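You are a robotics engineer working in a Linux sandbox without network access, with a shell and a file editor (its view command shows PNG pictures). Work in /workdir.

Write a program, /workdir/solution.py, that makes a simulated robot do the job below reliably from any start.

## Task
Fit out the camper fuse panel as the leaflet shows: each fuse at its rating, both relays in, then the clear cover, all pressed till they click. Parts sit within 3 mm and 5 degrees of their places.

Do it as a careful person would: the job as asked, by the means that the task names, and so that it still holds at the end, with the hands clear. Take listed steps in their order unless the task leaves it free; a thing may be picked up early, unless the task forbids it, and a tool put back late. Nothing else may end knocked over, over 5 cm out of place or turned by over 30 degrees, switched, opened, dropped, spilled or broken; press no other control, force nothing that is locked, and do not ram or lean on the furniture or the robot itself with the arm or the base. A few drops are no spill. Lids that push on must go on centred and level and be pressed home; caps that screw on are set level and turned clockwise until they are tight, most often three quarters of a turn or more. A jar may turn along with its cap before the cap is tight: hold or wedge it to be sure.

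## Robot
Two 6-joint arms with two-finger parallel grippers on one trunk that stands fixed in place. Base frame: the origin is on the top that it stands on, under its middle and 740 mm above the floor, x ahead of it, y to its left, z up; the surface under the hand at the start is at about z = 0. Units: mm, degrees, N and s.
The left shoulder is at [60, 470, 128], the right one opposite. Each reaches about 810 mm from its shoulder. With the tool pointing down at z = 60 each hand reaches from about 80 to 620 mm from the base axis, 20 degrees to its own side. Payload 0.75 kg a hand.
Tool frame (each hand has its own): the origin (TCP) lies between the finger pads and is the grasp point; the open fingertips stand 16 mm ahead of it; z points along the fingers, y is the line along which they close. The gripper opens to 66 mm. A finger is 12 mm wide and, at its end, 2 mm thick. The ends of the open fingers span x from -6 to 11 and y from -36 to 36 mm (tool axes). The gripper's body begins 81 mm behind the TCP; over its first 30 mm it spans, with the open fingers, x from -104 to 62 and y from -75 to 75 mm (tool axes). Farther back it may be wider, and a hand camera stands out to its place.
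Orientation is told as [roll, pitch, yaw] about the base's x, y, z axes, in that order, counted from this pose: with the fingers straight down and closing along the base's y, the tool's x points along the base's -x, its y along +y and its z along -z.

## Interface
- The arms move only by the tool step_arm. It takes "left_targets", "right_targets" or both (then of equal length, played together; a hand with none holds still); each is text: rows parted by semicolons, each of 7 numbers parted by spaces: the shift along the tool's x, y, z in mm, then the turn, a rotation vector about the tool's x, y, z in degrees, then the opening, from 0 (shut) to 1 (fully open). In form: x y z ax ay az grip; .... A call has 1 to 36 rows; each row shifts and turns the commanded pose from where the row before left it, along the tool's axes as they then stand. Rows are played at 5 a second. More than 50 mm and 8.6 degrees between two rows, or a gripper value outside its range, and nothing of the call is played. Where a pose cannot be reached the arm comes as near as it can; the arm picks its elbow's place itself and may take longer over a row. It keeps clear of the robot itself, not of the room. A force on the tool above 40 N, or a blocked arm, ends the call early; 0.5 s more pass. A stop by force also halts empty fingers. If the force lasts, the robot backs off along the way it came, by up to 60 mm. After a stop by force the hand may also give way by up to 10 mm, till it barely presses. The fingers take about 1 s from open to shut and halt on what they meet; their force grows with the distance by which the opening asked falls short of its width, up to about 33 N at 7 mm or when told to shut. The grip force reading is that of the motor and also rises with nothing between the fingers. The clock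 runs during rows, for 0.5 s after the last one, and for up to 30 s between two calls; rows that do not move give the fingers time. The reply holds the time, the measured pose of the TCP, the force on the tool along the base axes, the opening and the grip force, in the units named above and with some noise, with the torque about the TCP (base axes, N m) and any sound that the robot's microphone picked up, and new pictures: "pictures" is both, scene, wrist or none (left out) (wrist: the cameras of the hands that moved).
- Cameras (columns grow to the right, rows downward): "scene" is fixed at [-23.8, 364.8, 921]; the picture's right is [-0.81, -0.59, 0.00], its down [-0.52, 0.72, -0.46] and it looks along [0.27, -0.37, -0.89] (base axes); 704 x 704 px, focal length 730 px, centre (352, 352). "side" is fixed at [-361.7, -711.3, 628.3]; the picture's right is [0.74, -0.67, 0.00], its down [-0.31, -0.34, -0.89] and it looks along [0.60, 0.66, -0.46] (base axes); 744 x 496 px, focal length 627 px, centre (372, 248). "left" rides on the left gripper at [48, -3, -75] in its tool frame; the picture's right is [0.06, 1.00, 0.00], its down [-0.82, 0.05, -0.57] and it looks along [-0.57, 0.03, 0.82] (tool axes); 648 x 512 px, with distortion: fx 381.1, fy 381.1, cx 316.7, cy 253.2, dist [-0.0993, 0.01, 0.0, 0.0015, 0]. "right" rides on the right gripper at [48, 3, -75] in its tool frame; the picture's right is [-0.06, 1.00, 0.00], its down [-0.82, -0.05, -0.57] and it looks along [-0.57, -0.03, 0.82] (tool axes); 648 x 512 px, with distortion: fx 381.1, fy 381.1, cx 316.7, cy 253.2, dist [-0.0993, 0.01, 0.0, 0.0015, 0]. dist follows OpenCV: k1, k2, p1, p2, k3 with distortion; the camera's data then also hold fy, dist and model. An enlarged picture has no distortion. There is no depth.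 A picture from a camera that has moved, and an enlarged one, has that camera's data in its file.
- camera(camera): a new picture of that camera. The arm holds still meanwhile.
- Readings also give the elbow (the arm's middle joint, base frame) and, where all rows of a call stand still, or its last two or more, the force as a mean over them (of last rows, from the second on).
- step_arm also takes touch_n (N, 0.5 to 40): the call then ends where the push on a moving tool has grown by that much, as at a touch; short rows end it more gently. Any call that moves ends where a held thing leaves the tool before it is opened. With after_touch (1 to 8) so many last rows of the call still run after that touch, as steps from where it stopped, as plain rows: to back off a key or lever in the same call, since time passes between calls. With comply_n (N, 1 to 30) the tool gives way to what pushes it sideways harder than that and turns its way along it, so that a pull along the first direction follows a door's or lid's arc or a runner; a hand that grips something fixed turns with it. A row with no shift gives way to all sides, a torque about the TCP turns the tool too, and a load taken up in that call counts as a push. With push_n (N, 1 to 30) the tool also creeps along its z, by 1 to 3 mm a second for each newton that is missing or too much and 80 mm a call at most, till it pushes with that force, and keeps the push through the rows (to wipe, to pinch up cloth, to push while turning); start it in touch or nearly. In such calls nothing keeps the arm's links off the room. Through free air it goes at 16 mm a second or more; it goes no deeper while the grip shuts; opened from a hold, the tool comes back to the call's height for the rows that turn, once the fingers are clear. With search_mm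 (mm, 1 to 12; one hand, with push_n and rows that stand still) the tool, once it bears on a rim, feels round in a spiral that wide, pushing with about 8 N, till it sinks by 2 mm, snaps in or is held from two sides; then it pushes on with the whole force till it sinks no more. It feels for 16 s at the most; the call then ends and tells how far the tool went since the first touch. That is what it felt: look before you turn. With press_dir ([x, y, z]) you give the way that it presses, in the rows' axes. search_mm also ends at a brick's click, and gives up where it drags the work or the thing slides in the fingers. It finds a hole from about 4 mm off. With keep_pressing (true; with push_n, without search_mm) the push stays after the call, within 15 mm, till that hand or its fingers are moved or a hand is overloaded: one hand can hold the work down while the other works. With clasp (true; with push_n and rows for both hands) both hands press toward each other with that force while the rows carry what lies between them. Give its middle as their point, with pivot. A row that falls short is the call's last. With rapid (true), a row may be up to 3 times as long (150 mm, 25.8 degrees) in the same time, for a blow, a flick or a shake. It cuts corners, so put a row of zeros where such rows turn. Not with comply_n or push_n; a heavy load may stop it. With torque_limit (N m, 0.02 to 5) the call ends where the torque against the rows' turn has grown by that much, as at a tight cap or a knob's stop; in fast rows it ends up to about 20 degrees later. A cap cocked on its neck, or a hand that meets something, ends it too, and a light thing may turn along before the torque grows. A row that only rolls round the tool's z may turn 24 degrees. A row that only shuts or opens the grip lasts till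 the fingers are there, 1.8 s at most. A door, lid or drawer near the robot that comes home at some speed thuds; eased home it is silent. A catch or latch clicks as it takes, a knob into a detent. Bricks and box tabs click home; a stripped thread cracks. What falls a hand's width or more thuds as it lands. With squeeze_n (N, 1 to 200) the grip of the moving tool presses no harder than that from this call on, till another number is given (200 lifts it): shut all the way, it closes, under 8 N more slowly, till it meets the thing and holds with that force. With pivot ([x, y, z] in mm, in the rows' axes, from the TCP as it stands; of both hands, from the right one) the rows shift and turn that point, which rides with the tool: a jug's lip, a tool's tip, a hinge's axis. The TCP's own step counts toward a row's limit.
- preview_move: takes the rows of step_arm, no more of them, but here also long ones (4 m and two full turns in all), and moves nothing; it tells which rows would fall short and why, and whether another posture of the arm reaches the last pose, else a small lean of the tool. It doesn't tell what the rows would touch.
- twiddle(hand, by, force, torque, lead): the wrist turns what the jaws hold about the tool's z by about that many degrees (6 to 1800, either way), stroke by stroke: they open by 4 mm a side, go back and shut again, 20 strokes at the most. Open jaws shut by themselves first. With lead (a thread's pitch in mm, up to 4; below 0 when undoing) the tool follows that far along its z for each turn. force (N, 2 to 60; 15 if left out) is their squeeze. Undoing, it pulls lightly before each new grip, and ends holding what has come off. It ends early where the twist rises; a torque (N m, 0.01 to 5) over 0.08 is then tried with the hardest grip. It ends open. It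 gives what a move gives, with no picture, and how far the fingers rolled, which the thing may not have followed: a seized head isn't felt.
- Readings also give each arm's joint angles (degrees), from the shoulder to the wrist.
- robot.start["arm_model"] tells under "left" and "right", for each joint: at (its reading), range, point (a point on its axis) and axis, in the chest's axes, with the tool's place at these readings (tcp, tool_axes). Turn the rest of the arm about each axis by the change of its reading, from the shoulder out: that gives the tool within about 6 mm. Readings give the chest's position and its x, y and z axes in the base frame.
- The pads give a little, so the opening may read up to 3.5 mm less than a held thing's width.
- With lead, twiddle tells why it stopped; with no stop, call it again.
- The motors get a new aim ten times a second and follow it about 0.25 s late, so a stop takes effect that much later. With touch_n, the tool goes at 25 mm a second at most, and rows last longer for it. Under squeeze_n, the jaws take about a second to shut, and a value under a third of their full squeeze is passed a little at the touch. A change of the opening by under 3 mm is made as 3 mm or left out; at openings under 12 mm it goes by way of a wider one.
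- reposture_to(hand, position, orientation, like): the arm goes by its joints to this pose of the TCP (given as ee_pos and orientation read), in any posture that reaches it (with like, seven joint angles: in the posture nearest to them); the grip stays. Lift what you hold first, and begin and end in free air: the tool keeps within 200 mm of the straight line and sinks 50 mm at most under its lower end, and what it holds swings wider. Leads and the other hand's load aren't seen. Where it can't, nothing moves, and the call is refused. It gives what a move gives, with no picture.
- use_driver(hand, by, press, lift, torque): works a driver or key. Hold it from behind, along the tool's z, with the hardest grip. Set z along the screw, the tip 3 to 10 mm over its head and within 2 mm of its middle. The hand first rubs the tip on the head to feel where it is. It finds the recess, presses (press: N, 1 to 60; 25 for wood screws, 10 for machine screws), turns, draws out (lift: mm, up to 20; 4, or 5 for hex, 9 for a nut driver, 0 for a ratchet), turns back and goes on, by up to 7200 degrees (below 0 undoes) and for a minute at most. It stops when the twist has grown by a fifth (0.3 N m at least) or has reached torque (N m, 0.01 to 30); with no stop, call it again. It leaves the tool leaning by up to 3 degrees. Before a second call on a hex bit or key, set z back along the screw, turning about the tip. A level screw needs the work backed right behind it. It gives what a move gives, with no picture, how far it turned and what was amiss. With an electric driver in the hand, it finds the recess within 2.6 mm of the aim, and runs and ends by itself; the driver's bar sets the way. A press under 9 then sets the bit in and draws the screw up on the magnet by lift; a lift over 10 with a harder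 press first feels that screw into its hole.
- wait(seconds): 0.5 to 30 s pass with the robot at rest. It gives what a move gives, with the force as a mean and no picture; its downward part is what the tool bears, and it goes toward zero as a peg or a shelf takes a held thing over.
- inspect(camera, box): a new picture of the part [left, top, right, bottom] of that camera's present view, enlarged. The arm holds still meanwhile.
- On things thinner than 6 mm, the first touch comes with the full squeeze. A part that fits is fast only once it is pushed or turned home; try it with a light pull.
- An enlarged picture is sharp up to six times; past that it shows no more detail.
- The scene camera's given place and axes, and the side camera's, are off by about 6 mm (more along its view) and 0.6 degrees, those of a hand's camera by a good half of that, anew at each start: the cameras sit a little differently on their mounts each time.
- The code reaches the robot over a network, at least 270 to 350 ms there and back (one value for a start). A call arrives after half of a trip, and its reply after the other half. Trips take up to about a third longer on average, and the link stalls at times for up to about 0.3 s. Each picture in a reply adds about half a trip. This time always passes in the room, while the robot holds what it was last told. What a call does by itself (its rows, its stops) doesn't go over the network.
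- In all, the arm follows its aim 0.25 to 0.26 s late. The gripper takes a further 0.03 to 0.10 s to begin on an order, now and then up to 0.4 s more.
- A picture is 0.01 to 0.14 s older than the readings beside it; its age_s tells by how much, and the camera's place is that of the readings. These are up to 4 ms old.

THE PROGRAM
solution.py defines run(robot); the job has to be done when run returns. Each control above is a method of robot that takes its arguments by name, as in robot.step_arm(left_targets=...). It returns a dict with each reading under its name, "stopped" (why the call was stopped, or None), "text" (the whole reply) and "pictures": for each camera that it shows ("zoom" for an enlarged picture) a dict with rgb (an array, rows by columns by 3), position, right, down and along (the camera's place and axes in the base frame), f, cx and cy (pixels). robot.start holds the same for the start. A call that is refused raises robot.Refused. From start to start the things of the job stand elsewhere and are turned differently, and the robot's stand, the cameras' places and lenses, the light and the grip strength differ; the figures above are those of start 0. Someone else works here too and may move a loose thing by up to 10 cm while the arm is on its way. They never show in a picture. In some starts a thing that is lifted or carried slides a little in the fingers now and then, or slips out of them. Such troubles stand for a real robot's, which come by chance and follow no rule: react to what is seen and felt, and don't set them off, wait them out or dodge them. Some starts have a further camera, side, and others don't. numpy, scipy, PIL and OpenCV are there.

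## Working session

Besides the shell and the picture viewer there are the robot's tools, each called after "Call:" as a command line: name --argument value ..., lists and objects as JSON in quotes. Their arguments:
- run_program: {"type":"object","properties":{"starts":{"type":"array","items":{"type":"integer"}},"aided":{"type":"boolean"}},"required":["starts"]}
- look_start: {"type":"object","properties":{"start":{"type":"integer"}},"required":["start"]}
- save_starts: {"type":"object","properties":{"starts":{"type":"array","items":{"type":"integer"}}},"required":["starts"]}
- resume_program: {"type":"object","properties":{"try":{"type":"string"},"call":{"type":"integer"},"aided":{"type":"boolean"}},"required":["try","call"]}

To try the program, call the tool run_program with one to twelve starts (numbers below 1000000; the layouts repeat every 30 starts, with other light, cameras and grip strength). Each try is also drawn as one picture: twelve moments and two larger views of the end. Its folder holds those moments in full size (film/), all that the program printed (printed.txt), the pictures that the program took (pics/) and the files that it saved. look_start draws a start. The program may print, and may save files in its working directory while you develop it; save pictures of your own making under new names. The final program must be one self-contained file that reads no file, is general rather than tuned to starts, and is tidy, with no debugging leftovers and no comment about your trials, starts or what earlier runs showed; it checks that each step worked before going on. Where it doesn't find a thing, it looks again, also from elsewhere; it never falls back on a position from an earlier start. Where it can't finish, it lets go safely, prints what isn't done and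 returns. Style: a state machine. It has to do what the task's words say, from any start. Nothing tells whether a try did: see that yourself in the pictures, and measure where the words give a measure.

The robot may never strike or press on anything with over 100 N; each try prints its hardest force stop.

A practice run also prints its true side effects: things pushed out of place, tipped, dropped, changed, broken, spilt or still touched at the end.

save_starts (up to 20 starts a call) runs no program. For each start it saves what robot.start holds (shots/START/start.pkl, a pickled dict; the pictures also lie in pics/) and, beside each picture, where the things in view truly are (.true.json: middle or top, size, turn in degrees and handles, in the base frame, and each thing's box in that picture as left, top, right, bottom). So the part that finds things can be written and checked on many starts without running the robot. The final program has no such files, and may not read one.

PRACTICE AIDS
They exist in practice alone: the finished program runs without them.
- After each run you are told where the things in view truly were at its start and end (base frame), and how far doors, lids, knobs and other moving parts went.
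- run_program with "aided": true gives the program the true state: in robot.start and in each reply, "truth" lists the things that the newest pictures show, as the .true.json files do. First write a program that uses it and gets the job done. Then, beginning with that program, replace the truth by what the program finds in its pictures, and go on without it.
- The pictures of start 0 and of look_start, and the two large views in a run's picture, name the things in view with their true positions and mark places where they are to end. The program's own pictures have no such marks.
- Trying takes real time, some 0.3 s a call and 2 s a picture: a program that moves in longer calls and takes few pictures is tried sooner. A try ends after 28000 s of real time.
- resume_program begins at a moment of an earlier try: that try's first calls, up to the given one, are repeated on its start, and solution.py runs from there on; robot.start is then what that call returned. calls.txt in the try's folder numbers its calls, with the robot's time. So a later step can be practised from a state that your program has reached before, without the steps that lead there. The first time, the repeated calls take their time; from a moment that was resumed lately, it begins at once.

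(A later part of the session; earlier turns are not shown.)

```bash
cd /workdir; cat src/a_geom.py src/b_view.py src/c_panel.py src/d_shape.py src/e_colour.py
```

```text
import collections
import copy
import functools
import itertools

import cv2
import numpy as np
from scipy.optimize import least_squares
from scipy.spatial.transform import Rotation

# ---------------------------------------------------------------------------
# Poses: 4 x 4 matrices, in mm and degrees
# ---------------------------------------------------------------------------
inv = np.linalg.inv
norm = np.linalg.norm
TOOL_DOWN = np.diag([-1.0, 1.0, -1.0])
UP = np.array([0.0, 0.0, 1.0])


def rot(vector):
    return Rotation.from_rotvec(np.radians(vector)).as_matrix()


def rotvec(matrix):
    return np.degrees(Rotation.from_matrix(matrix[:3, :3]).as_rotvec())


def frame(turn=(0, 0, 0), shift=(0, 0, 0)):
    """The pose with this turn (a rotation vector or a matrix) and this shift."""
    pose = np.eye(4)
    pose[:3, :3] = turn if np.ndim(turn) == 2 else rot(turn)
    pose[:3, 3] = shift
    return pose


def shift(x=0.0, y=0.0, z=0.0):
    return frame(np.eye(3), (x, y, z))


def flat(x, y, yaw, z=0.0):
    """The pose of something that stands level."""
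    return frame((0, 0, yaw), (x, y, z))


def twist(pose):
    """Rotation vector and shift of a pose, as six numbers."""
    return np.r_[rotvec(pose), pose[:3, 3]]


def untwist(six):
    return frame(six[:3], six[3:6])


def apply(pose, points):
    return np.asarray(points, float) @ pose[:3, :3].T + pose[:3, 3]


def yaw_of(pose):
    return np.degrees(np.arctan2(pose[1, 0], pose[0, 0]))


def wrap(angle, period=360.0):
    return (angle + period / 2) % period - period / 2


def between(a, b, share):
    return a @ untwist(twist(inv(a) @ b) * share)


# ---------------------------------------------------------------------------
# Pictures, and fitting the edges of a known shape to them
# ---------------------------------------------------------------------------
class View:
    """One picture with its lens; `pose` is where its camera is believed to be."""

    def __init__(self, picture):
        self.rgb = picture["rgb"].astype(np.float32)
        self.grey = self.rgb.mean(axis=2)
        self.size = np.array(self.grey.shape[::-1])
        self.focal = np.array([picture["f"], picture.get("fy", picture["f"])], float)
        self.centre = np.array([picture["cx"], picture["cy"]], float) - 0.5
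        self.dist = np.array(picture.get("dist", np.zeros(5)), float)
        axes = np.c_[picture["right"], picture["down"], picture["along"]]
        self.told = frame(Rotation.from_matrix(axes).as_matrix(), picture["position"])
        self.pose = self.told
        self.hidden = np.zeros(self.grey.shape, np.uint8)

    def project(self, points):
        """Pixels of points that are given in the camera's axes."""
        xy = points[..., :2] / np.maximum(points[..., 2:], 1.0)
        if self.dist.any():
            k1, k2, p1, p2, k3 = self.dist
            x, y = xy[..., 0], xy[..., 1]
            r2 = np.minimum(x * x + y * y, 2.0)
            gain = 1 + r2 * (k1 + r2 * (k2 + r2 * k3))
            xy = np.stack([x * gain + 2 * p1 * x * y + p2 * (r2 + 2 * x * x),
                           y * gain + 2 * p2 * x * y + p1 * (r2 + 2 * y * y)], -1)
        return xy * self.focal + self.centre

    def pixels(self, pose, points):
        """Pixels of the points of a thing with this pose in the room."""
        return self.project(apply(inv(self.pose) @ pose, points))

    def rays(self, pixels):
        pixels = (np.asarray(pixels, float) - self.centre) / self.focal
        xy = cv2.undistortPoints(pixels.reshape(-1, 1, 2), np.eye(3), self.dist)[:, 0]
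        return np.c_[xy, np.ones(len(xy))]

    def ground(self, pixels, z):
        """Where the rays through these pixels meet the level z."""
        rays = self.rays(pixels) @ self.pose[:3, :3].T
        eye = self.pose[:3, 3]
        return eye + rays * ((z - eye[2]) / np.minimum(rays[:, 2:], -0.05))

    def shows(self, pixels, margin=2):
        inside = ((pixels >= margin) & (pixels <= self.size - 1 - margin)).all(-1)
        at = np.clip(np.rint(pixels), 0, self.size - 1).astype(int)
        return inside & (self.hidden[at[..., 1], at[..., 0]] == 0)

    def hide(self, pose, points, margin=0):
        """Marks the hull of these points as something that blocks the view."""
        points = apply(inv(self.pose) @ pose, points)
        shares = np.linspace(0, 0.5, 9)[:, None, None, None]
        points = (points + shares * (points[:, None] - points)).reshape(-1, 3)
        points = points[(points[:, 2] > 5) & (norm(points[:, :2], axis=1) < 1.9 * points[:, 2])]
        if len(points) > 2:
            outline = cv2.convexHull(np.rint(self.project(points)).astype(np.int32))
            cv2.fillConvexPoly(self.hidden, outline, 1)
            cv2.polylines(self.hidden, [outline], True, 1, int(2 * margin) + 1)

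    def without(self, pose, points):
        """A copy in which a thing is hidden, if its pose is known."""
        view = copy.copy(self)
        view.hidden = self.hidden.copy()
        if pose is not None:
            view.hide(pose, points, 3)
        return view

    def plan(self, image, pose, xs, ys, z):
        """The level z of a thing as seen from straight above, and what of it is shown."""
        x, y = np.meshgrid(xs, ys, indexing="ij")
        pixels = self.pixels(pose, np.stack([x, y, np.full_like(x, z)], -1))
        return sample(image, pixels), self.shows(pixels)


def sample(image, pixels):
    pixels = np.asarray(pixels, np.float32)
    grid = pixels if pixels.ndim == 3 else pixels.reshape(-1, 1, 2)
    values = cv2.remap(image, grid, None, cv2.INTER_LINEAR, borderMode=cv2.BORDER_REPLICATE)
    return values.reshape(pixels.shape[:-1] + image.shape[2:])


def blur(image, sigma):
    return cv2.GaussianBlur(image, (0, 0), sigma)


def corners(low, high):
    return np.array(list(itertools.product(*zip(low, high))), float)


def peak_offset(before, at, after):
    """Where the parabola through three samples peaks, from the middle one."""
    return np.clip(0.5 * (before - after) / np.minimum(before - 2 * at + after, -1e-9), -0.5, 0.5)


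def outline_points(polygon, spacing, trim=1.0):
    """Points along a closed polygon, and the direction of the side at each."""
    points, directions = [], []
    for a, b in zip(polygon, np.roll(polygon, -1, axis=0)):
        length = norm(b - a)
        steps = np.linspace(trim, length - trim, max(2, int(length / spacing)))
        points.append(a + np.outer(steps, (b - a) / length))
        directions.append(np.tile((b - a) / length, (len(steps), 1)))
    return np.vstack(points), np.vstack(directions)


def cross_profiles(view, image, pose, points, directions, reach, middle=None):
    """The picture's values across the model's edges; the normals point away from `middle`."""
    pixels = view.pixels(pose, points)
    along = view.pixels(pose, points + 0.1 * directions) - pixels
    along /= np.maximum(norm(along, axis=1, keepdims=True), 1e-9)
    normals = along[:, ::-1] * [1, -1]
    if middle is not None:
        normals *= np.sign(((pixels - view.pixels(pose, middle)) * normals).sum(1))[:, None]
    grid = pixels[:, None] + np.arange(-reach, reach + 1)[:, None] * normals[:, None]
    values = sum(sample(image, grid + side * along[:, None]) for side in (-1.5, 0, 1.5)) / 3
    return pixels, normals, values, view.shows(grid)


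def best_steps(strength, shown, least):
    """Offset of the strongest step in each profile (near ones preferred), and if it counts."""
    count = strength.shape[1]
    offsets = np.arange(count) - (count - 1) / 2
    usable = shown[:, :-2] & shown[:, 2:]
    best = (strength * usable * (1 - 0.4 * (offsets / offsets[-1]) ** 2)).argmax(1)
    at = np.clip(best, 1, count - 2)
    row = np.arange(len(at))
    good = (best == at) & (strength[row, at] > least) & usable[row, at - 1] & usable[row, at + 1]
    return offsets[at] + peak_offset(*(strength[row, at + k] for k in (-1, 0, 1))), good


def solve_pose(view, pose, points, targets, normals, prior, sigma, noise, weights=1.0):
    """Moves a pose till its points lie on the targets along the normals, held by a prior."""
    sigma = np.asarray(sigma, float)
    for _ in range(4):
        def misfit(six):
            return ((view.pixels(pose @ untwist(six), points) - targets) * normals).sum(1) / noise
        error = misfit(np.zeros(6))
        slope = np.stack([(misfit(step) - error) / 1e-3 for step in 1e-3 * np.eye(6)], 1)
        trust = weights / (1 + (error / 2) ** 2)
        firmness = slope.T @ (slope * trust[:, None]) + np.diag(sigma ** -2)
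        pull = slope.T @ (trust * error) + twist(inv(prior) @ pose) / sigma ** 2
        pose = pose @ untwist(-np.linalg.solve(firmness, pull))
    error = ((view.pixels(pose, points) - targets) * normals).sum(1)
    return pose, error, firmness


# ---------------------------------------------------------------------------
# The panel. Its axes: x to the terminals, y toward the first fuse, z up from the bench
# ---------------------------------------------------------------------------
DECK_Z = 29.0
LABEL_Z = 21.0
FUSE_Y = [103.0, 72.0, 41.0, 10.0, -21.0]
RELAY_Y = [-60.0, -100.0]
LABEL = np.array([(x, y, LABEL_Z) for x, y in
                  ((-40.6, -125.1), (-25.5, -125.1), (-25.5, 125.1), (-40.6, 125.1))])
SLOT_SIZES = [(10.7, 3.8), (9.1, 3.8), (3.8, 9.1)]
RELAY_PINS = [(1.0, 8.4, 1), (1.0, -8.4, 1), (-7.8, 0.0, 1), (9.0, 0.0, 2)]
SLOTS = [(x, y, 0) for y in FUSE_Y for x in (-8.35, 8.35)]
SLOTS += [(x, y + dy, kind) for y in RELAY_Y for x, dy, kind in RELAY_PINS]
BLOOM = 0.25  # pixels by which white spreads into black
SLOT_POINTS = np.array([(x, y, DECK_Z) for x, y, _ in SLOTS])


def slot_template(size, scale, softness):
    """The light rim of a slot, as seen from above."""
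    x, y = (np.arange(-n, n + 1) / scale for n in ((np.array(size) / 2 + 1.3) * scale).astype(int))

    def fill(inset):
        return np.outer(*(np.clip((s / 2 - inset - abs(v)) * scale + 0.5, 0, 1)
                          for s, v in zip(size, (x, y))))
    return blur((fill(0) - fill(0.85)).astype(np.float32), softness * scale)


def find_slots(view, pose, reach, scale):
    """Each slot's match with its rim, over a square of this reach round its expected place."""
    steps = int(reach * scale)
    mm_per_pixel = norm((inv(view.pose) @ pose)[:3, 3]) / view.focal[0]
    templates = [slot_template(size, scale, max(0.3, 0.8 * mm_per_pixel)) for size in SLOT_SIZES]
    maps = []
    for x, y, kind in SLOTS:
        template = templates[kind]
        xs, ys = (np.arange(-n, n + 1) / scale for n in np.array(template.shape) // 2 + steps)
        patch, shown = view.plan(view.grey, pose, x + xs, y + ys, DECK_Z)
        match = cv2.matchTemplate(patch, template, cv2.TM_CCOEFF_NORMED)
        contrast = cv2.matchTemplate(patch, template - template.mean(), cv2.TM_CCORR)
        contrast /= template.var() * template.size
        lost = cv2.matchTemplate((~shown).astype(np.float32), np.ones_like(template), cv2.TM_CCORR)
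        maps.append(np.where((lost < 0.5) & (contrast > 25), match, 0))
    return np.array(maps)


def track_panel(view, guess, reach=12.0, sigma=(4, 4, 4, 15, 15, 15)):
    """The panel's pose from a guess within `reach`; with it the slots seen and the firmness."""
    maps = np.maximum(find_slots(view, guess, reach, 2) - 0.3, 0)
    votes = sum(cv2.dilate(m, np.ones((5, 5))) + 0.2 * m for m in maps)
    best = np.array(np.unravel_index(votes.argmax(), votes.shape))
    pose = guess @ shift(*((best - votes.shape[0] // 2) / 2))
    edge_points, edge_directions = outline_points(LABEL, 5.0, 2.0)
    pixels_per_mm = view.focal[0] / norm((inv(view.pose) @ pose)[:3, 3])
    for span, scale, least in ((3.5, 3, 0.55), (1.5, 5, 0.65), (0.8, 6, 0.7)):
        seen, targets = [], []
        for i, match in enumerate(find_slots(view, pose, span, scale)):
            r, c = np.array(np.unravel_index(match[1:-1, 1:-1].argmax(),
                                             np.array(match.shape) - 2)) + 1
            if match[r, c] > least and match[r - 1:r + 2, c - 1:c + 2].min() > 0:
                offset = np.array([r + peak_offset(*match[r - 1:r + 2, c]),
                                   c + peak_offset(*match[r, c - 1:c + 2])]) - len(match) // 2
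                seen.append(i)
                targets.append(view.pixels(pose, SLOT_POINTS[i] + np.r_[offset / scale, 0]))
        pixels, normals, values, shown = cross_profiles(
            view, view.grey, pose, edge_points, edge_directions,
            int(max(4, 0.8 * span * pixels_per_mm)), LABEL.mean(0))
        offsets, good = best_steps(values[:, :-2] - values[:, 2:], shown, 35)
        if len(seen) < 2 or good.sum() < 8:
            return None
        points = np.vstack([np.repeat(SLOT_POINTS[seen], 2, axis=0), edge_points[good]])
        targets = np.vstack([np.repeat(targets, 2, axis=0),
                             (pixels + (offsets[:, None] - BLOOM) * normals)[good]])
        normals = np.vstack([np.tile(np.eye(2), (len(seen), 1)), normals[good]])
        weights = np.r_[np.ones(2 * len(seen)), np.full(good.sum(), 0.3)]
        pose, error, firmness = solve_pose(view, pose, points, targets, normals, guess, sigma,
                                           0.25 * span, weights)
    if np.median(abs(error)) > 0.5 or np.median(abs(error[:2 * len(seen)])) > 0.6:
        return None
    return pose, seen, firmness


def panel_guesses(view, count=3):
    """Likely poses of the panel anywhere on the bench, by its white strip on a black body."""
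    cell = 2.0
    light = np.log(blur(view.rgb.min(axis=2), 0.7) + 15)
    x, y = np.meshgrid(np.arange(-44, 27, cell), np.arange(-134, 135, cell), indexing="ij")
    strip = (x > LABEL[0, 0]) & (x < LABEL[1, 0]) & (abs(y) < LABEL[2, 1])
    template = blur(strip.astype(np.float32), 0.7)
    xs, ys = np.arange(-260, 261, cell), np.arange(-460, 461, cell)
    found = []
    for yaw in range(-60, 61, 2):
        grid = flat(330, -50, yaw)
        image, shown = view.plan(light, grid, xs, ys, LABEL_Z)
        image[~shown] = np.median(light)
        match = cv2.matchTemplate(image, template, cv2.TM_CCOEFF_NORMED)
        contrast = cv2.matchTemplate(image, template - template.mean(), cv2.TM_CCORR)
        match *= np.clip(contrast / (template.var() * template.size), 0, 1)
        r, c = np.unravel_index(match.argmax(), match.shape)
        found.append((match[r, c], grid @ shift(xs[r] - x[0, 0], ys[c] - y[0, 0])))
    found.sort(key=lambda item: -item[0])
    return [pose for score, pose in found[:count] if score > 0.35]


# ---------------------------------------------------------------------------
# Parts as sets of rounded boxes, and fitting their outline to pictures
# ---------------------------------------------------------------------------
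def box_outline(low, high, radius, eye, spacing):
    """Points on the outline of a rounded box as seen from `eye`, and their edges' directions."""
    low, high = np.add(low, radius), np.subtract(high, radius)
    points, directions = [], []
    for axis in range(3):
        i, j = (axis + 1) % 3, (axis + 2) % 3
        for si, sj in itertools.product((-1, 1), repeat=2):
            corner = np.zeros(3)
            corner[i], corner[j] = (low, high)[si > 0][i], (low, high)[sj > 0][j]
            sight = eye - corner
            if (si * sight[i] > 0) == (sj * sight[j] > 0):
                continue
            outward = np.cross(np.eye(3)[axis], sight)
            outward *= np.sign(outward[i] * si + outward[j] * sj) / norm(outward)
            count = max(1, int((high[axis] - low[axis]) / spacing))
            steps = low[axis] + (high[axis] - low[axis]) * (np.arange(count) + 0.5) / count
            points.append(corner + radius * outward + np.outer(steps, np.eye(3)[axis]))
            directions.append(np.tile(np.eye(3)[axis], (count, 1)))
    return np.vstack(points), np.vstack(directions)


def crosses_box(points, eye, low, high):
    """Whether the lines of sight through the points pass through a box."""
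    rays = points - eye
    rays[abs(rays) < 1e-9] = 1e-9
    ends = np.sort([(np.array(low) - eye) / rays, (np.array(high) - eye) / rays], axis=0)
    return ends[0].max(axis=1) < ends[1].min(axis=1)


def shape_outline(boxes, view, pose, spacing):
    """Outline points of a set of boxes, their edges' directions and their boxes' middles."""
    eye = (inv(pose) @ view.pose)[:3, 3]
    found = []
    for box in boxes:
        points, directions = box_outline(*box, eye, spacing)
        free = np.ones(len(points), bool)
        for other in boxes:
            if other is not box:
                free &= ~crosses_box(points, eye, other[0], other[1])
        middle = np.tile(np.add(box[0], box[1]) / 2, (len(points), 1))
        found.append(np.hstack([points, directions, middle])[free])
    return np.split(np.vstack(found), 3, axis=1)


def fit_outline(view, image, boxes, pose, sigma, reaches, least):
    """Fits a shape that is lighter than its ground in `image`; the reaches are in mm.

    Returns its pose, and the share of its outline in view that lies on edges.
    """
    prior = pose
    pixels_per_mm = view.focal[0] / norm((inv(view.pose) @ pose)[:3, 3])
    for reach in reaches:
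        reach = max(3, int(reach * pixels_per_mm))
        points, directions, middles = shape_outline(boxes, view, pose, 1.0)
        pixels, normals, values, shown = cross_profiles(view, image, pose, points, directions,
                                                        reach, middles)
        offsets, good = best_steps(values[:, :-2] - values[:, 2:], shown, least)
        if good.sum() < 12:
            return prior, 0.0
        pose, error, _ = solve_pose(view, pose, points[good],
                                    (pixels + offsets[:, None] * normals)[good], normals[good],
                                    prior, sigma, 0.12 * reach)
    close = abs(error) < max(1.0, 0.2 * pixels_per_mm)
    return pose, close.sum() / max(shown[:, reach].sum(), 0.5 * len(points))

# ---------------------------------------------------------------------------
# Colours, with the bench's wood as the reference
# ---------------------------------------------------------------------------
WOOD = np.array([1.0, 0.85, 0.65])
# The cameras' tone curve makes hue and saturation depend on brightness; these
# tables give them at the brightnesses in LEVELS.
LEVELS = [40, 70, 120, 200, 250]
WOOD_SATURATION = [0.45, 0.43, 0.40, 0.34, 0.27]
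VIVID_SATURATION = [0.86, 0.79, 0.68, 0.60, 0.48]
HUE_RANGES = {"red": (-20, [7, 8, 10, 12, 13]), "orange": ([7, 8, 10, 12, 13], [22, 25, 29, 35, 40]),
              "yellow": ([31, 32, 34, 38, 42], 75), "green": (80, 165), "blue": (200, 250),
              "purple": (255, 320), "brown": (15, [28.5, 28.5, 28.7, 30.5, 31.5]),
              "wood": ([28.5, 28.5, 28.7, 30.5, 31.5], 42)}


def ramp(values, zero, one):
    return np.clip((values - zero) / (one - zero), 0, 1)


def bench_colour(views):
    """The commonest colour of the bench in one camera's pictures, red taken as 1."""
    seen = []
    for view in views:
        image, shown = view.plan(view.rgb, np.eye(4), np.arange(100, 480, 4.0),
                                 np.arange(-500, 350, 4.0), 0.0)
        seen.append(image[shown & (image[..., 0] > 70) & (image.max(axis=2) < 250)])
    seen = np.vstack(seen)
    tints = np.log((seen[:, 1:] + 1) / seen[:, :1])
    tint = np.median(tints, axis=0)
    for reach in (0.2, 0.1, 0.06):
        tint = np.median(tints[norm(tints - tint, axis=1) < reach], axis=0)
    return np.r_[1.0, np.exp(tint)]


def tones(view):
    """Hue, saturation and brightness of a picture after white balance."""
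    balanced = blur(view.rgb, 0.7) * (WOOD / view.bench).astype(np.float32)
    hue, saturation, value = cv2.split(cv2.cvtColor(balanced, cv2.COLOR_RGB2HSV))
    return wrap(hue - 150) + 150, saturation * value / (value + 4), value


def likeness(view, colour):
    """How much each pixel looks like this colour, from 0 to 1."""
    hue, saturation, value = tones(view)

    def limit(table):
        return np.interp(value, LEVELS, np.broadcast_to(table, len(LEVELS)))

    paleness = 1 - saturation / limit(WOOD_SATURATION)
    if colour == "grey":
        like = ramp(paleness, 0.15, 0.55) * ramp(value, 35, 75)
    elif colour == "clear":
        like = ramp(paleness, 0.05, 0.45) * ramp(value, 50, 80)
    elif colour == "white":
        like = ramp(paleness, 0.3, 0.6) * ramp(value, 70, 110)
    else:
        low, high = map(limit, HUE_RANGES[colour])
        like = ramp(np.minimum(hue - low, high - hue), -1.5, 1.5) * ramp(saturation * value, 8, 20)
        vivid = ramp(saturation - limit(VIVID_SATURATION), -0.08, 0.08)
        if colour in ("brown", "wood"):
            like *= ramp(paleness, 0.4, 0.2) * (1 - vivid)
        else:
            like *= vivid if colour in ("orange", "yellow") else ramp(saturation, 0.3, 0.5)
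    return like.astype(np.float32)
```

```bash
cd /workdir; cat src/f_parts.py src/g_find.py src/h_kin.py
```

```text
# ---------------------------------------------------------------------------
# The things on the bench
# ---------------------------------------------------------------------------
CUBE_TURNS = [frame(turn) for turn in Rotation.create_group("O").as_matrix().round()]


def surface_points(low, high, spacing):
    axes = [np.linspace(a, b, int((b - a) / spacing) + 2) for a, b in zip(low, high)]
    points = np.array(list(itertools.product(*axes)))
    return points[((points == low) | (points == high)).any(axis=1)]


class Shape:
    """A body of rounded boxes with its origin under its middle, and the pins below it."""

    def __init__(self, boxes, pins=(), mark=None):
        self.boxes, self.pins, self.mark = boxes, pins, mark
        self.points = np.vstack([corners(low, high) for low, high, _ in boxes])
        self.low, self.high = self.points.min(axis=0), self.points.max(axis=0)
        self.middle, self.size = (self.low + self.high) / 2, self.high - self.low
        self.pin_length = max([-low[2] for low, _ in pins], default=0.0)
        self.all_points = np.vstack([self.points] + [corners(*pin) for pin in pins])
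        self.travel = self.pin_length or DECK_Z - LABEL_Z
        self.hull = np.vstack([self.all_points, surface_points(self.low, self.high, 30)])
        self.twins = [np.eye(4)] if mark is not None else [np.eye(4), flat(0, 0, 180)]

    def centre(self, pose):
        return apply(pose, self.middle)

    def placed(self, turn, centre):
        """The pose with this turn that has the body's middle at `centre`."""
        return frame(turn[:3, :3], centre) @ shift(*-self.middle)

    def foot(self, pose):
        """The height of the body's lowest point."""
        return apply(pose, self.points)[:, 2].min()

    def look_alikes(self):
        """The turns about its middle that leave the body's outline about the same."""
        return [turn for turn in CUBE_TURNS
                if abs(abs(turn[:3, :3]) @ self.size - self.size).max() < 4]


FUSE = Shape([((-14, -3.72, 0), (14, 3.72, 20), 0.5), ((-14.5, -4.45, 18.8), (14.5, 4.45, 21.4), 1.0)],
             [((x - 4, -0.4, -12.7), (x + 4, 0.4, 0)) for x in (-8.35, 8.35)])
RELAY = Shape([((-14, -14, 0), (14, 14, 25), 1.0)],
              [((x - a, y - b, -11), (x + a, y + b, 0)) for x, y, kind in RELAY_PINS
               for a, b in [(3.15, 0.4) if kind == 1 else (0.4, 3.15)]],
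              mark=np.array([(1.5, -5.5, 25), (1.5, 5.5, 25), (9.8, 0, 25)]))
COVER = Shape([((-23.1, -126.1, 0), (23.1, 126.1, 40), 1.0)])
FUSE_HOLDER = Shape([((-30, -125, 0), (30, 125, 20), 0.0)])
RELAY_HOLDER = Shape([((-30, -65, 0), (30, 65, 20), 0.0)])
# The leaflet stands as a tent; its origin is the middle of its front foot.
LEAFLET_POINTS = np.array([(x, y, z) for y in (-212, 212) for x, z in ((0, 0), (193, 0), (133, 265))])
LEAFLET_SLOPE = frame((0, 26.6, 0))
PANEL_BOXES = [((-42, -131, 0), (28, 131, LABEL_Z)), ((-20, -123, 0), (20, 123, DECK_Z)),
               ((28, -30, 0), (42, 112, 15)), ((-13, -152, 0), (13, 152, 8))]


class Part:
    """Something to be fitted; `seat` is its pose in the panel's axes when it is home."""

    def __init__(self, name, colour, shape, seat):
        self.name, self.colour, self.shape, self.seat = name, colour, shape, seat
        self.pose = None
        self.rough = True
        self.fitted = False
        self.other_places = []


def parts_in_order():
    """The leaflet's steps: 30, 50, 20, 60 and 40 A along the row, the relays, the cover."""
    ratings = [(30, "green"), (50, "red"), (20, "yellow"), (60, "blue"), (40, "orange")]
    fuses = [Part(f"{amps} A fuse", colour, FUSE, shift(0, y, DECK_Z))
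             for (amps, colour), y in zip(ratings, FUSE_Y)]
    relays = [Part(f"{nth} relay", "grey", RELAY, shift(0, y, DECK_Z))
              for nth, y in zip(("first", "second"), RELAY_Y)]
    return fuses + relays + [Part("cover", "clear", COVER, shift(z=LABEL_Z))]

# ---------------------------------------------------------------------------
# Finding things: roughly on a map of the bench, then closely in one picture
# ---------------------------------------------------------------------------
CELL = 2.5
FIXED = 1e-3
MAP_X, MAP_Y = np.arange(-20, 690, CELL), np.arange(-740, 480, CELL)


def disc(radius):
    return cv2.getStructuringElement(cv2.MORPH_ELLIPSE, (2 * int(radius) + 1,) * 2)


def bench_map(views, colour, z):
    """For each cell of the level z, the evidence for a colour: from -1 to 1, and 0 if unseen."""
    total = count = 0.0
    for view in views:
        like, shown = view.plan(likeness(view, colour), np.eye(4), MAP_X, MAP_Y, z)
        steepness = view.pose[2, 3] / np.hypot(view.pose[2, 3], np.hypot(
            MAP_X[:, None] - view.pose[0, 3], MAP_Y - view.pose[1, 3]))
        weight = shown * (steepness > 0.45) * steepness ** 2
        total, count = total + weight * (2 * like - 1), count + weight
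    return (total / np.maximum(count, 0.15)).astype(np.float32)


def spot_area(evidence, low, high, yaws, rim=8.0):
    """The level pose at which a rectangle is best filled and its rim clear, and how well."""
    steps = np.arange(-int((max(norm(low), norm(high)) + rim) / CELL), 1) * CELL
    grid = np.stack(np.meshgrid(*[np.r_[steps, -steps[-2::-1]]] * 2, indexing="ij"), -1)
    best = (-1.0, None)
    for yaw in yaws:
        local = grid @ turn_z(yaw)[:2, :2]
        beyond = np.maximum(low - local, local - high).max(axis=2)
        inside = ramp(beyond, CELL / 2, -CELL / 2).astype(np.float32)
        template = 2 * inside - (beyond < rim)
        score = cv2.filter2D(evidence, -1, template, borderType=cv2.BORDER_CONSTANT)
        r, c = np.unravel_index(score.argmax(), score.shape)
        if score[r, c] / abs(template).sum() > best[0]:
            best = (score[r, c] / abs(template).sum(), flat(MAP_X[r], MAP_Y[c], yaw))
    return best


def spot_patches(views, colour, radius, z):
    """Places of lone patches of a colour, the clearest first, each with its score."""
    found = []
    core, outer = (disc(r / CELL).astype(np.float32) for r in (radius, radius + 26))
    gap = disc((radius + 18) / CELL)
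    outer -= np.pad(gap, (len(outer) - len(gap)) // 2)
    for view in views:
        like = np.maximum(bench_map([view], colour, z), 0)
        like = cv2.morphologyEx(like, cv2.MORPH_CLOSE, disc(2))
        score = cv2.filter2D(like, -1, core / core.sum()) - cv2.filter2D(like, -1, outer / outer.sum())
        score = blur(score, 1.5)
        for r, c in np.argwhere((score == cv2.dilate(score, gap)) & (score > 0.12)):
            place = np.array([MAP_X[r], MAP_Y[c], z])
            sight = view.pose[:3, 3] - place
            found.append((score[r, c] * (sight[2] / norm(sight)) ** 2, place))
    places = []
    for score, place in sorted(found, key=lambda item: -item[0]):
        if all(norm(place - other) > 28 for _, other in places):
            places.append((score, place))
    return places


def stencil(size, polygons):
    """An image in which the convex hulls of these sets of pixels are filled."""
    image = np.zeros(size[::-1], np.uint8)
    for pixels in polygons:
        hull = cv2.convexHull(np.rint(np.clip(pixels, -2e3, 2e3) * 8).astype(np.int32))
        cv2.fillConvexPoly(image, hull, 1, cv2.LINE_8, 3)
    return image


def match_shape(view, like, shape, poses, reach):
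    """The best of these poses, each slid across the line of sight by up to `reach` mm."""
    centre = shape.centre(poses[0])
    depth = apply(inv(view.pose), centre)[2]
    grain = 1.5 if shape.size.max() < 50 else 0.6
    zoom = grain * depth / view.focal[0]
    origin = view.pixels(np.eye(4), centre)
    outlines = [(view.pixels(pose, shape.points) - origin) * zoom for pose in poses]
    half, slack = int(min(abs(np.array(outlines)).max(), 250)) + 5, int(reach * grain)
    steps = np.arange(-half - slack, half + slack + 1) / zoom
    grid = origin + np.stack(np.meshgrid(steps, steps), -1)
    patch = sample(blur(like, 0.4 / zoom), grid)
    evidence = ((2 * patch - 1) * view.shows(grid)).astype(np.float32)
    best = (-np.inf, None, None, 1)
    for pose, outline in zip(poses, outlines):
        inside = stencil((2 * half + 1,) * 2, [outline + half])
        around = cv2.dilate(inside, disc(4)) - inside
        score = (cv2.matchTemplate(evidence, inside.astype(np.float32), cv2.TM_CCORR) - 0.5
                 * cv2.matchTemplate(np.maximum(evidence, 0), around.astype(np.float32), cv2.TM_CCORR))
        if score.max() > best[0]:
            best = (score.max(), pose, np.unravel_index(score.argmax(), score.shape), inside.sum())
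    score, pose, (r, c), area = best
    pixel = view.pixels(pose, shape.middle) + (np.array([c, r]) - slack) / zoom
    depth = apply(inv(view.pose) @ pose, shape.middle)[2]
    return shape.placed(pose, apply(view.pose, view.rays(pixel)[0] * depth)), score / area


def body_image(view, colour, shape, pose):
    """The likeness to a part's colour, with the lettering on it filled in."""
    pixels_per_mm = view.focal[0] / norm(shape.centre(pose) - view.pose[:3, 3])
    return cv2.morphologyEx(likeness(view, colour), cv2.MORPH_CLOSE, disc(1 + 1.2 * pixels_per_mm))


def right_way_up(view, colour, shape, pose):
    """Of the poses with the same outline, the one that the pins and the mark agree with."""
    value = tones(view)[2]
    body = stencil(view.size, [view.pixels(pose, shape.points)])
    if shape is RELAY:
        glare = np.percentile(value[body > 0], 70)
        metal = np.maximum(likeness(view, "yellow"), ramp(value, glare + 25, glare + 45)
                           * (1 - likeness(view, "wood")))
    else:
        metal = 1 - sum(likeness(view, name) for name in ("wood", "brown", colour))
    evidence = (2 * metal - 1) * (view.hidden == 0)

    def agreement(guess):
        eye = (inv(guess) @ view.pose)[:3, 3]
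        pins = stencil(view.size, [view.pixels(guess, corners(*pin)) for pin in shape.pins])
        score = evidence[(pins > 0) & ((body == 0) | (eye[2] < 0))].sum()
        if guess[2, 2] > 0.9:
            score = max(score, 0.0)
        if shape.mark is not None and eye[2] > shape.high[2]:
            middle = shape.mark.mean(axis=0)
            dark, light = (np.median(sample(value, view.pixels(guess, middle + spread * (
                shape.mark - middle)))) for spread in (0.4, -1.1))
            area = cv2.contourArea(view.pixels(guess, shape.mark).astype(np.float32))
            score += 3 * area * (2 * ramp(dark / (light + 1), 0.8, 0.5) - 1)
        return score

    guesses = [shape.placed(pose @ turn, shape.centre(pose)) for turn in shape.look_alikes()]
    return max((guess for guess in guesses if shape is RELAY or guess[2, 2] > -0.7), key=agreement)


def fit_part(view, like, shape, pose, sigma, reaches=(2.5, 1.5, 0.8, 0.5, 0.4)):
    """Fits a part's outline, turning it about its middle; gives its pose and the fit's quality."""
    boxes = [(low - shape.middle, high - shape.middle, radius) for low, high, radius in shape.boxes]
    pose, quality = fit_outline(view, like, boxes, pose @ shift(*shape.middle), sigma, reaches, 0.12)
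    return pose @ shift(*-shape.middle), quality


def freedom(pose, axis, turn_about, turn_across, shift_along, shift_across):
    """How far a fit may move a pose about and along each of its own axes, given one axis."""
    along = abs(np.asarray(axis, float) @ pose[:3, :3]) > 0.7
    return np.r_[np.where(along, turn_about, turn_across), np.where(along, shift_along, shift_across)]


def level(shape, pose):
    """The nearest pose in which the body rests on one of its faces."""
    up = pose[2, :3]
    face = pose[:3, :3] @ (np.sign(up) * (abs(up) == abs(up).max()))
    axis = np.cross(face, (0, 0, 1))
    turn = rot(axis / max(norm(axis), 1e-9) * np.degrees(np.arccos(min(face[2], 1.0))))
    return shape.placed(turn @ pose[:3, :3], shape.centre(pose))


def at_height(view, shape, pose, foot):
    """The pose slid along the line of sight till the body's foot is at this height."""
    sight = shape.centre(pose) - view.pose[:3, 3]
    return shift(*(sight * (foot - shape.foot(pose)) / sight[2])) @ pose


def find_part(view, colour, shape, centre, reach, support):
    """A resting part's pose from a picture of its place, and how well it fits.

    `support` gives the height of what lies under a point.
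    """
    rests = [np.eye(4)] if shape is RELAY else [np.eye(4), frame((90, 0, 0)), frame((0, 90, 0))]
    poses = [shape.placed(flat(0, 0, yaw) @ rest, centre)
             for rest in rests for yaw in range(0, 90 if shape is RELAY else 180, 9)]
    like = body_image(view, colour, shape, poses[0])
    pose, fill = match_shape(view, like, shape, poses, reach)
    if fill < 0.3:
        return pose, 0.0
    for reaches in ((4, 3, 2), (3, 2, 1, 0.6)):
        pose, _ = fit_part(view, like, shape, pose, freedom(pose, UP, 8, FIXED, 12, 12), reaches)
        pose = right_way_up(view, colour, shape, pose)
    ground = support(shape.centre(pose))
    on_pins = ground == 0 or shape.foot(pose) > ground + shape.pin_length / 2
    if shape is RELAY and pose[2, 2] > 0.9 and on_pins:
        ground += shape.pin_length
    resting = at_height(view, shape, level(shape, pose), ground)
    resting, quality = fit_part(view, like, shape, resting, freedom(resting, UP, 5, FIXED, FIXED, 5))
    if quality < 0.55:
        leaning, other = fit_part(view, like, shape, pose, (12, 12, 12, 12, 12, 12),
                                  (4, 3, 2.5, 1.5, 0.8, 0.5, 0.4))
        if other > quality + 0.15:
            return leaning, other
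    return resting, quality


def find_cover(view, guess, reach):
    """The pose of the cover where it stands on the bench, and how well it fits."""
    like = likeness(view, "clear")
    pose, fill = match_shape(view, like, COVER, [guess @ flat(0, 0, yaw) for yaw in range(-20, 21, 2)],
                             reach)
    if fill < 0.15:
        return pose, 0.0
    pose = at_height(view, COVER, pose, 0.0)
    return fit_part(view, like, COVER, pose, freedom(pose, UP, 5, FIXED, FIXED, 8), (7, 4, 2.5, 1.5, 1))


def find_again(arm, colour, shape, pose):
    """A part's pose from the hand that is about to take it; None if it isn't there."""
    centre = shape.centre(pose)
    view = arm.look() if shape is COVER else arm.look(centre, 36)
    if shape is COVER:
        pose, quality = find_cover(view, pose, 12)
        return pose if quality > 0.35 else None
    like = body_image(view, colour, shape, pose)
    poses = [shape.placed(flat(0, 0, yaw) @ pose, centre) for yaw in (0, -5, 5, -10, 10)]
    pose, fill = match_shape(view, like, shape, poses, 12)
    pose, quality = fit_part(view, like, shape, pose, freedom(pose, UP, 4, FIXED, 2, 4))
    return pose if fill > 0.3 and quality > 0.35 else None


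def centred(shape, hold):
    """A part's pose in the tool's axes once the fingers have squared and centred it."""
    axis = hold[:3, abs(hold[1, :3]).argmax()]
    turn = rot(np.degrees(np.cross(axis, (0, np.sign(axis[1]), 0)))) @ hold[:3, :3]
    return shape.placed(turn, shape.centre(hold) * [1, 0, 1])


def find_held(arm, colour, shape, hold):
    """A held part's pose in the tool's axes, from where it was before; None if it isn't seen."""
    if shape is COVER:
        arm.look()
        return hold
    view = arm.look(shape.centre(arm.pose @ hold), 32)
    view.hidden[:] = 0
    pose, closing = view.tool @ hold, view.tool[:3, 1]
    like = body_image(view, colour, shape, pose)
    sigma = freedom(pose, closing, 6, 1, 0.7, 4)
    best, quality = fit_part(view, like, shape, pose, sigma)
    if quality < 0.75:
        poses = [shape.placed(frame(angle * closing) @ pose, shape.centre(pose) + near * view.pose[:3, 2])
                 for near in (0, -5, 5, 10) for angle in (0, -8, 8, -16, 16, -26, 26, -38, 38)]
        pose, _ = match_shape(view, like, shape, poses, 12)
        other, better = fit_part(view, like, shape, pose, sigma, (4, 3, 2.5, 1.5, 0.8, 0.5, 0.4))
        if better > quality + 0.1:
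            best, quality = other, better
    return inv(view.tool) @ best if quality > 0.35 else None

# ---------------------------------------------------------------------------
# The arm's geometry
# ---------------------------------------------------------------------------
def turn_y(angle):
    c, s = np.cos(np.radians(angle)), np.sin(np.radians(angle))
    return np.array([[c, 0, s], [0, 1, 0], [-s, 0, c]])


def turn_z(angle):
    c, s = np.cos(np.radians(angle)), np.sin(np.radians(angle))
    return np.array([[c, -s, 0], [s, c, 0], [0, 0, 1]])


class Linkage:
    """Six joints: waist, shoulder, elbow, and a wrist whose three axes meet."""

    def __init__(self, model, chest):
        moving = [i for i, (low, high) in enumerate(model["range"]) if high > low]
        self.moving = moving
        self.limits = np.array(model["range"])[moving]
        points = np.array(model["point"])[moving] + chest
        self.sense = np.sign(model["axis"][0][2])
        self.shoulder = points[1]
        self.upper, self.fore = norm(points[2] - points[1]), norm(points[4] - points[2])
        self.hand = norm(model["tcp"] + np.array(chest) - points[4])
        rise = np.degrees(np.arccos((points[2] - points[1])[2] / self.upper))
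        waist = np.radians(self.sense * model["at"][0])
        ahead = (points[2] - points[1])[:2] @ [np.cos(waist), np.sin(waist)]
        self.crook = np.copysign(rise, ahead) - model["at"][1]

    def chain(self, q):
        """The tool's pose, and each joint's place and axis."""
        waist = turn_z(self.sense * q[0])
        fore = waist @ turn_y(q[1] + q[2])
        rolled = fore @ turn_z(self.sense * q[3])
        tool = rolled @ turn_y(q[4]) @ turn_z(self.sense * q[5])
        elbow = self.shoulder + (waist @ turn_y(q[1] + self.crook))[:, 2] * self.upper
        wrist = elbow + fore[:, 2] * self.fore
        places = np.array([self.shoulder, self.shoulder, elbow, wrist, wrist, wrist])
        axes = np.array([self.sense * waist[:, 2], waist[:, 1], waist[:, 1],
                         self.sense * fore[:, 2], rolled[:, 1], self.sense * tool[:, 2]])
        return frame(tool, wrist + tool[:, 2] * self.hand), places, axes

    def pose(self, q):
        return self.chain(q)[0]

    def joints(self, pose, margin=0.0, longest=None, strict=True):
        """The joint angles for a tool pose, elbow up; None where it is out of reach."""
        x, y, z = pose[:3, 3] - pose[:3, 2] * self.hand - self.shoulder
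        span = np.sqrt(x * x + y * y + z * z)
        if strict and not 150 < span < (longest or 598.0):
            return None
        waist = np.degrees(np.arctan2(y, x))
        lean = np.degrees(np.arctan2(np.hypot(x, y), z))
        a, b = self.upper, self.fore
        span = min(span, a + b - 3 if longest is None else longest)
        upper = lean - np.degrees(np.arccos((a * a + span * span - b * b) / (2 * a * span)))
        fore = lean + np.degrees(np.arccos((b * b + span * span - a * a) / (2 * b * span)))
        rest = (turn_z(waist) @ turn_y(fore)).T @ pose[:3, :3]
        roll, pitch, spin = np.degrees([np.arctan2(rest[1, 2], rest[0, 2]),
                                        np.arccos(np.clip(rest[2, 2], -1, 1)),
                                        np.arctan2(rest[2, 1], -rest[2, 0])])
        q = np.array([self.sense * waist, upper - self.crook, fore - upper + self.crook,
                      self.sense * roll, pitch, self.sense * spin])
        within = (q > self.limits[:, 0] + margin).all() and (q < self.limits[:, 1] - margin).all()
        return q if within or not strict else None


def read_pose(reply, side):
    turn = Rotation.from_euler("xyz", reply[side + "_orientation"], degrees=True).as_matrix()
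    return frame(turn @ TOOL_DOWN, reply[side + "_ee_pos"])


def tool_pose(point, yaw, tilt=0.0):
    """The tool pointing down at this yaw; a tilt above 0 lowers the hand camera's side."""
    return frame(turn_z(yaw) @ TOOL_DOWN @ turn_y(-tilt), point)
```

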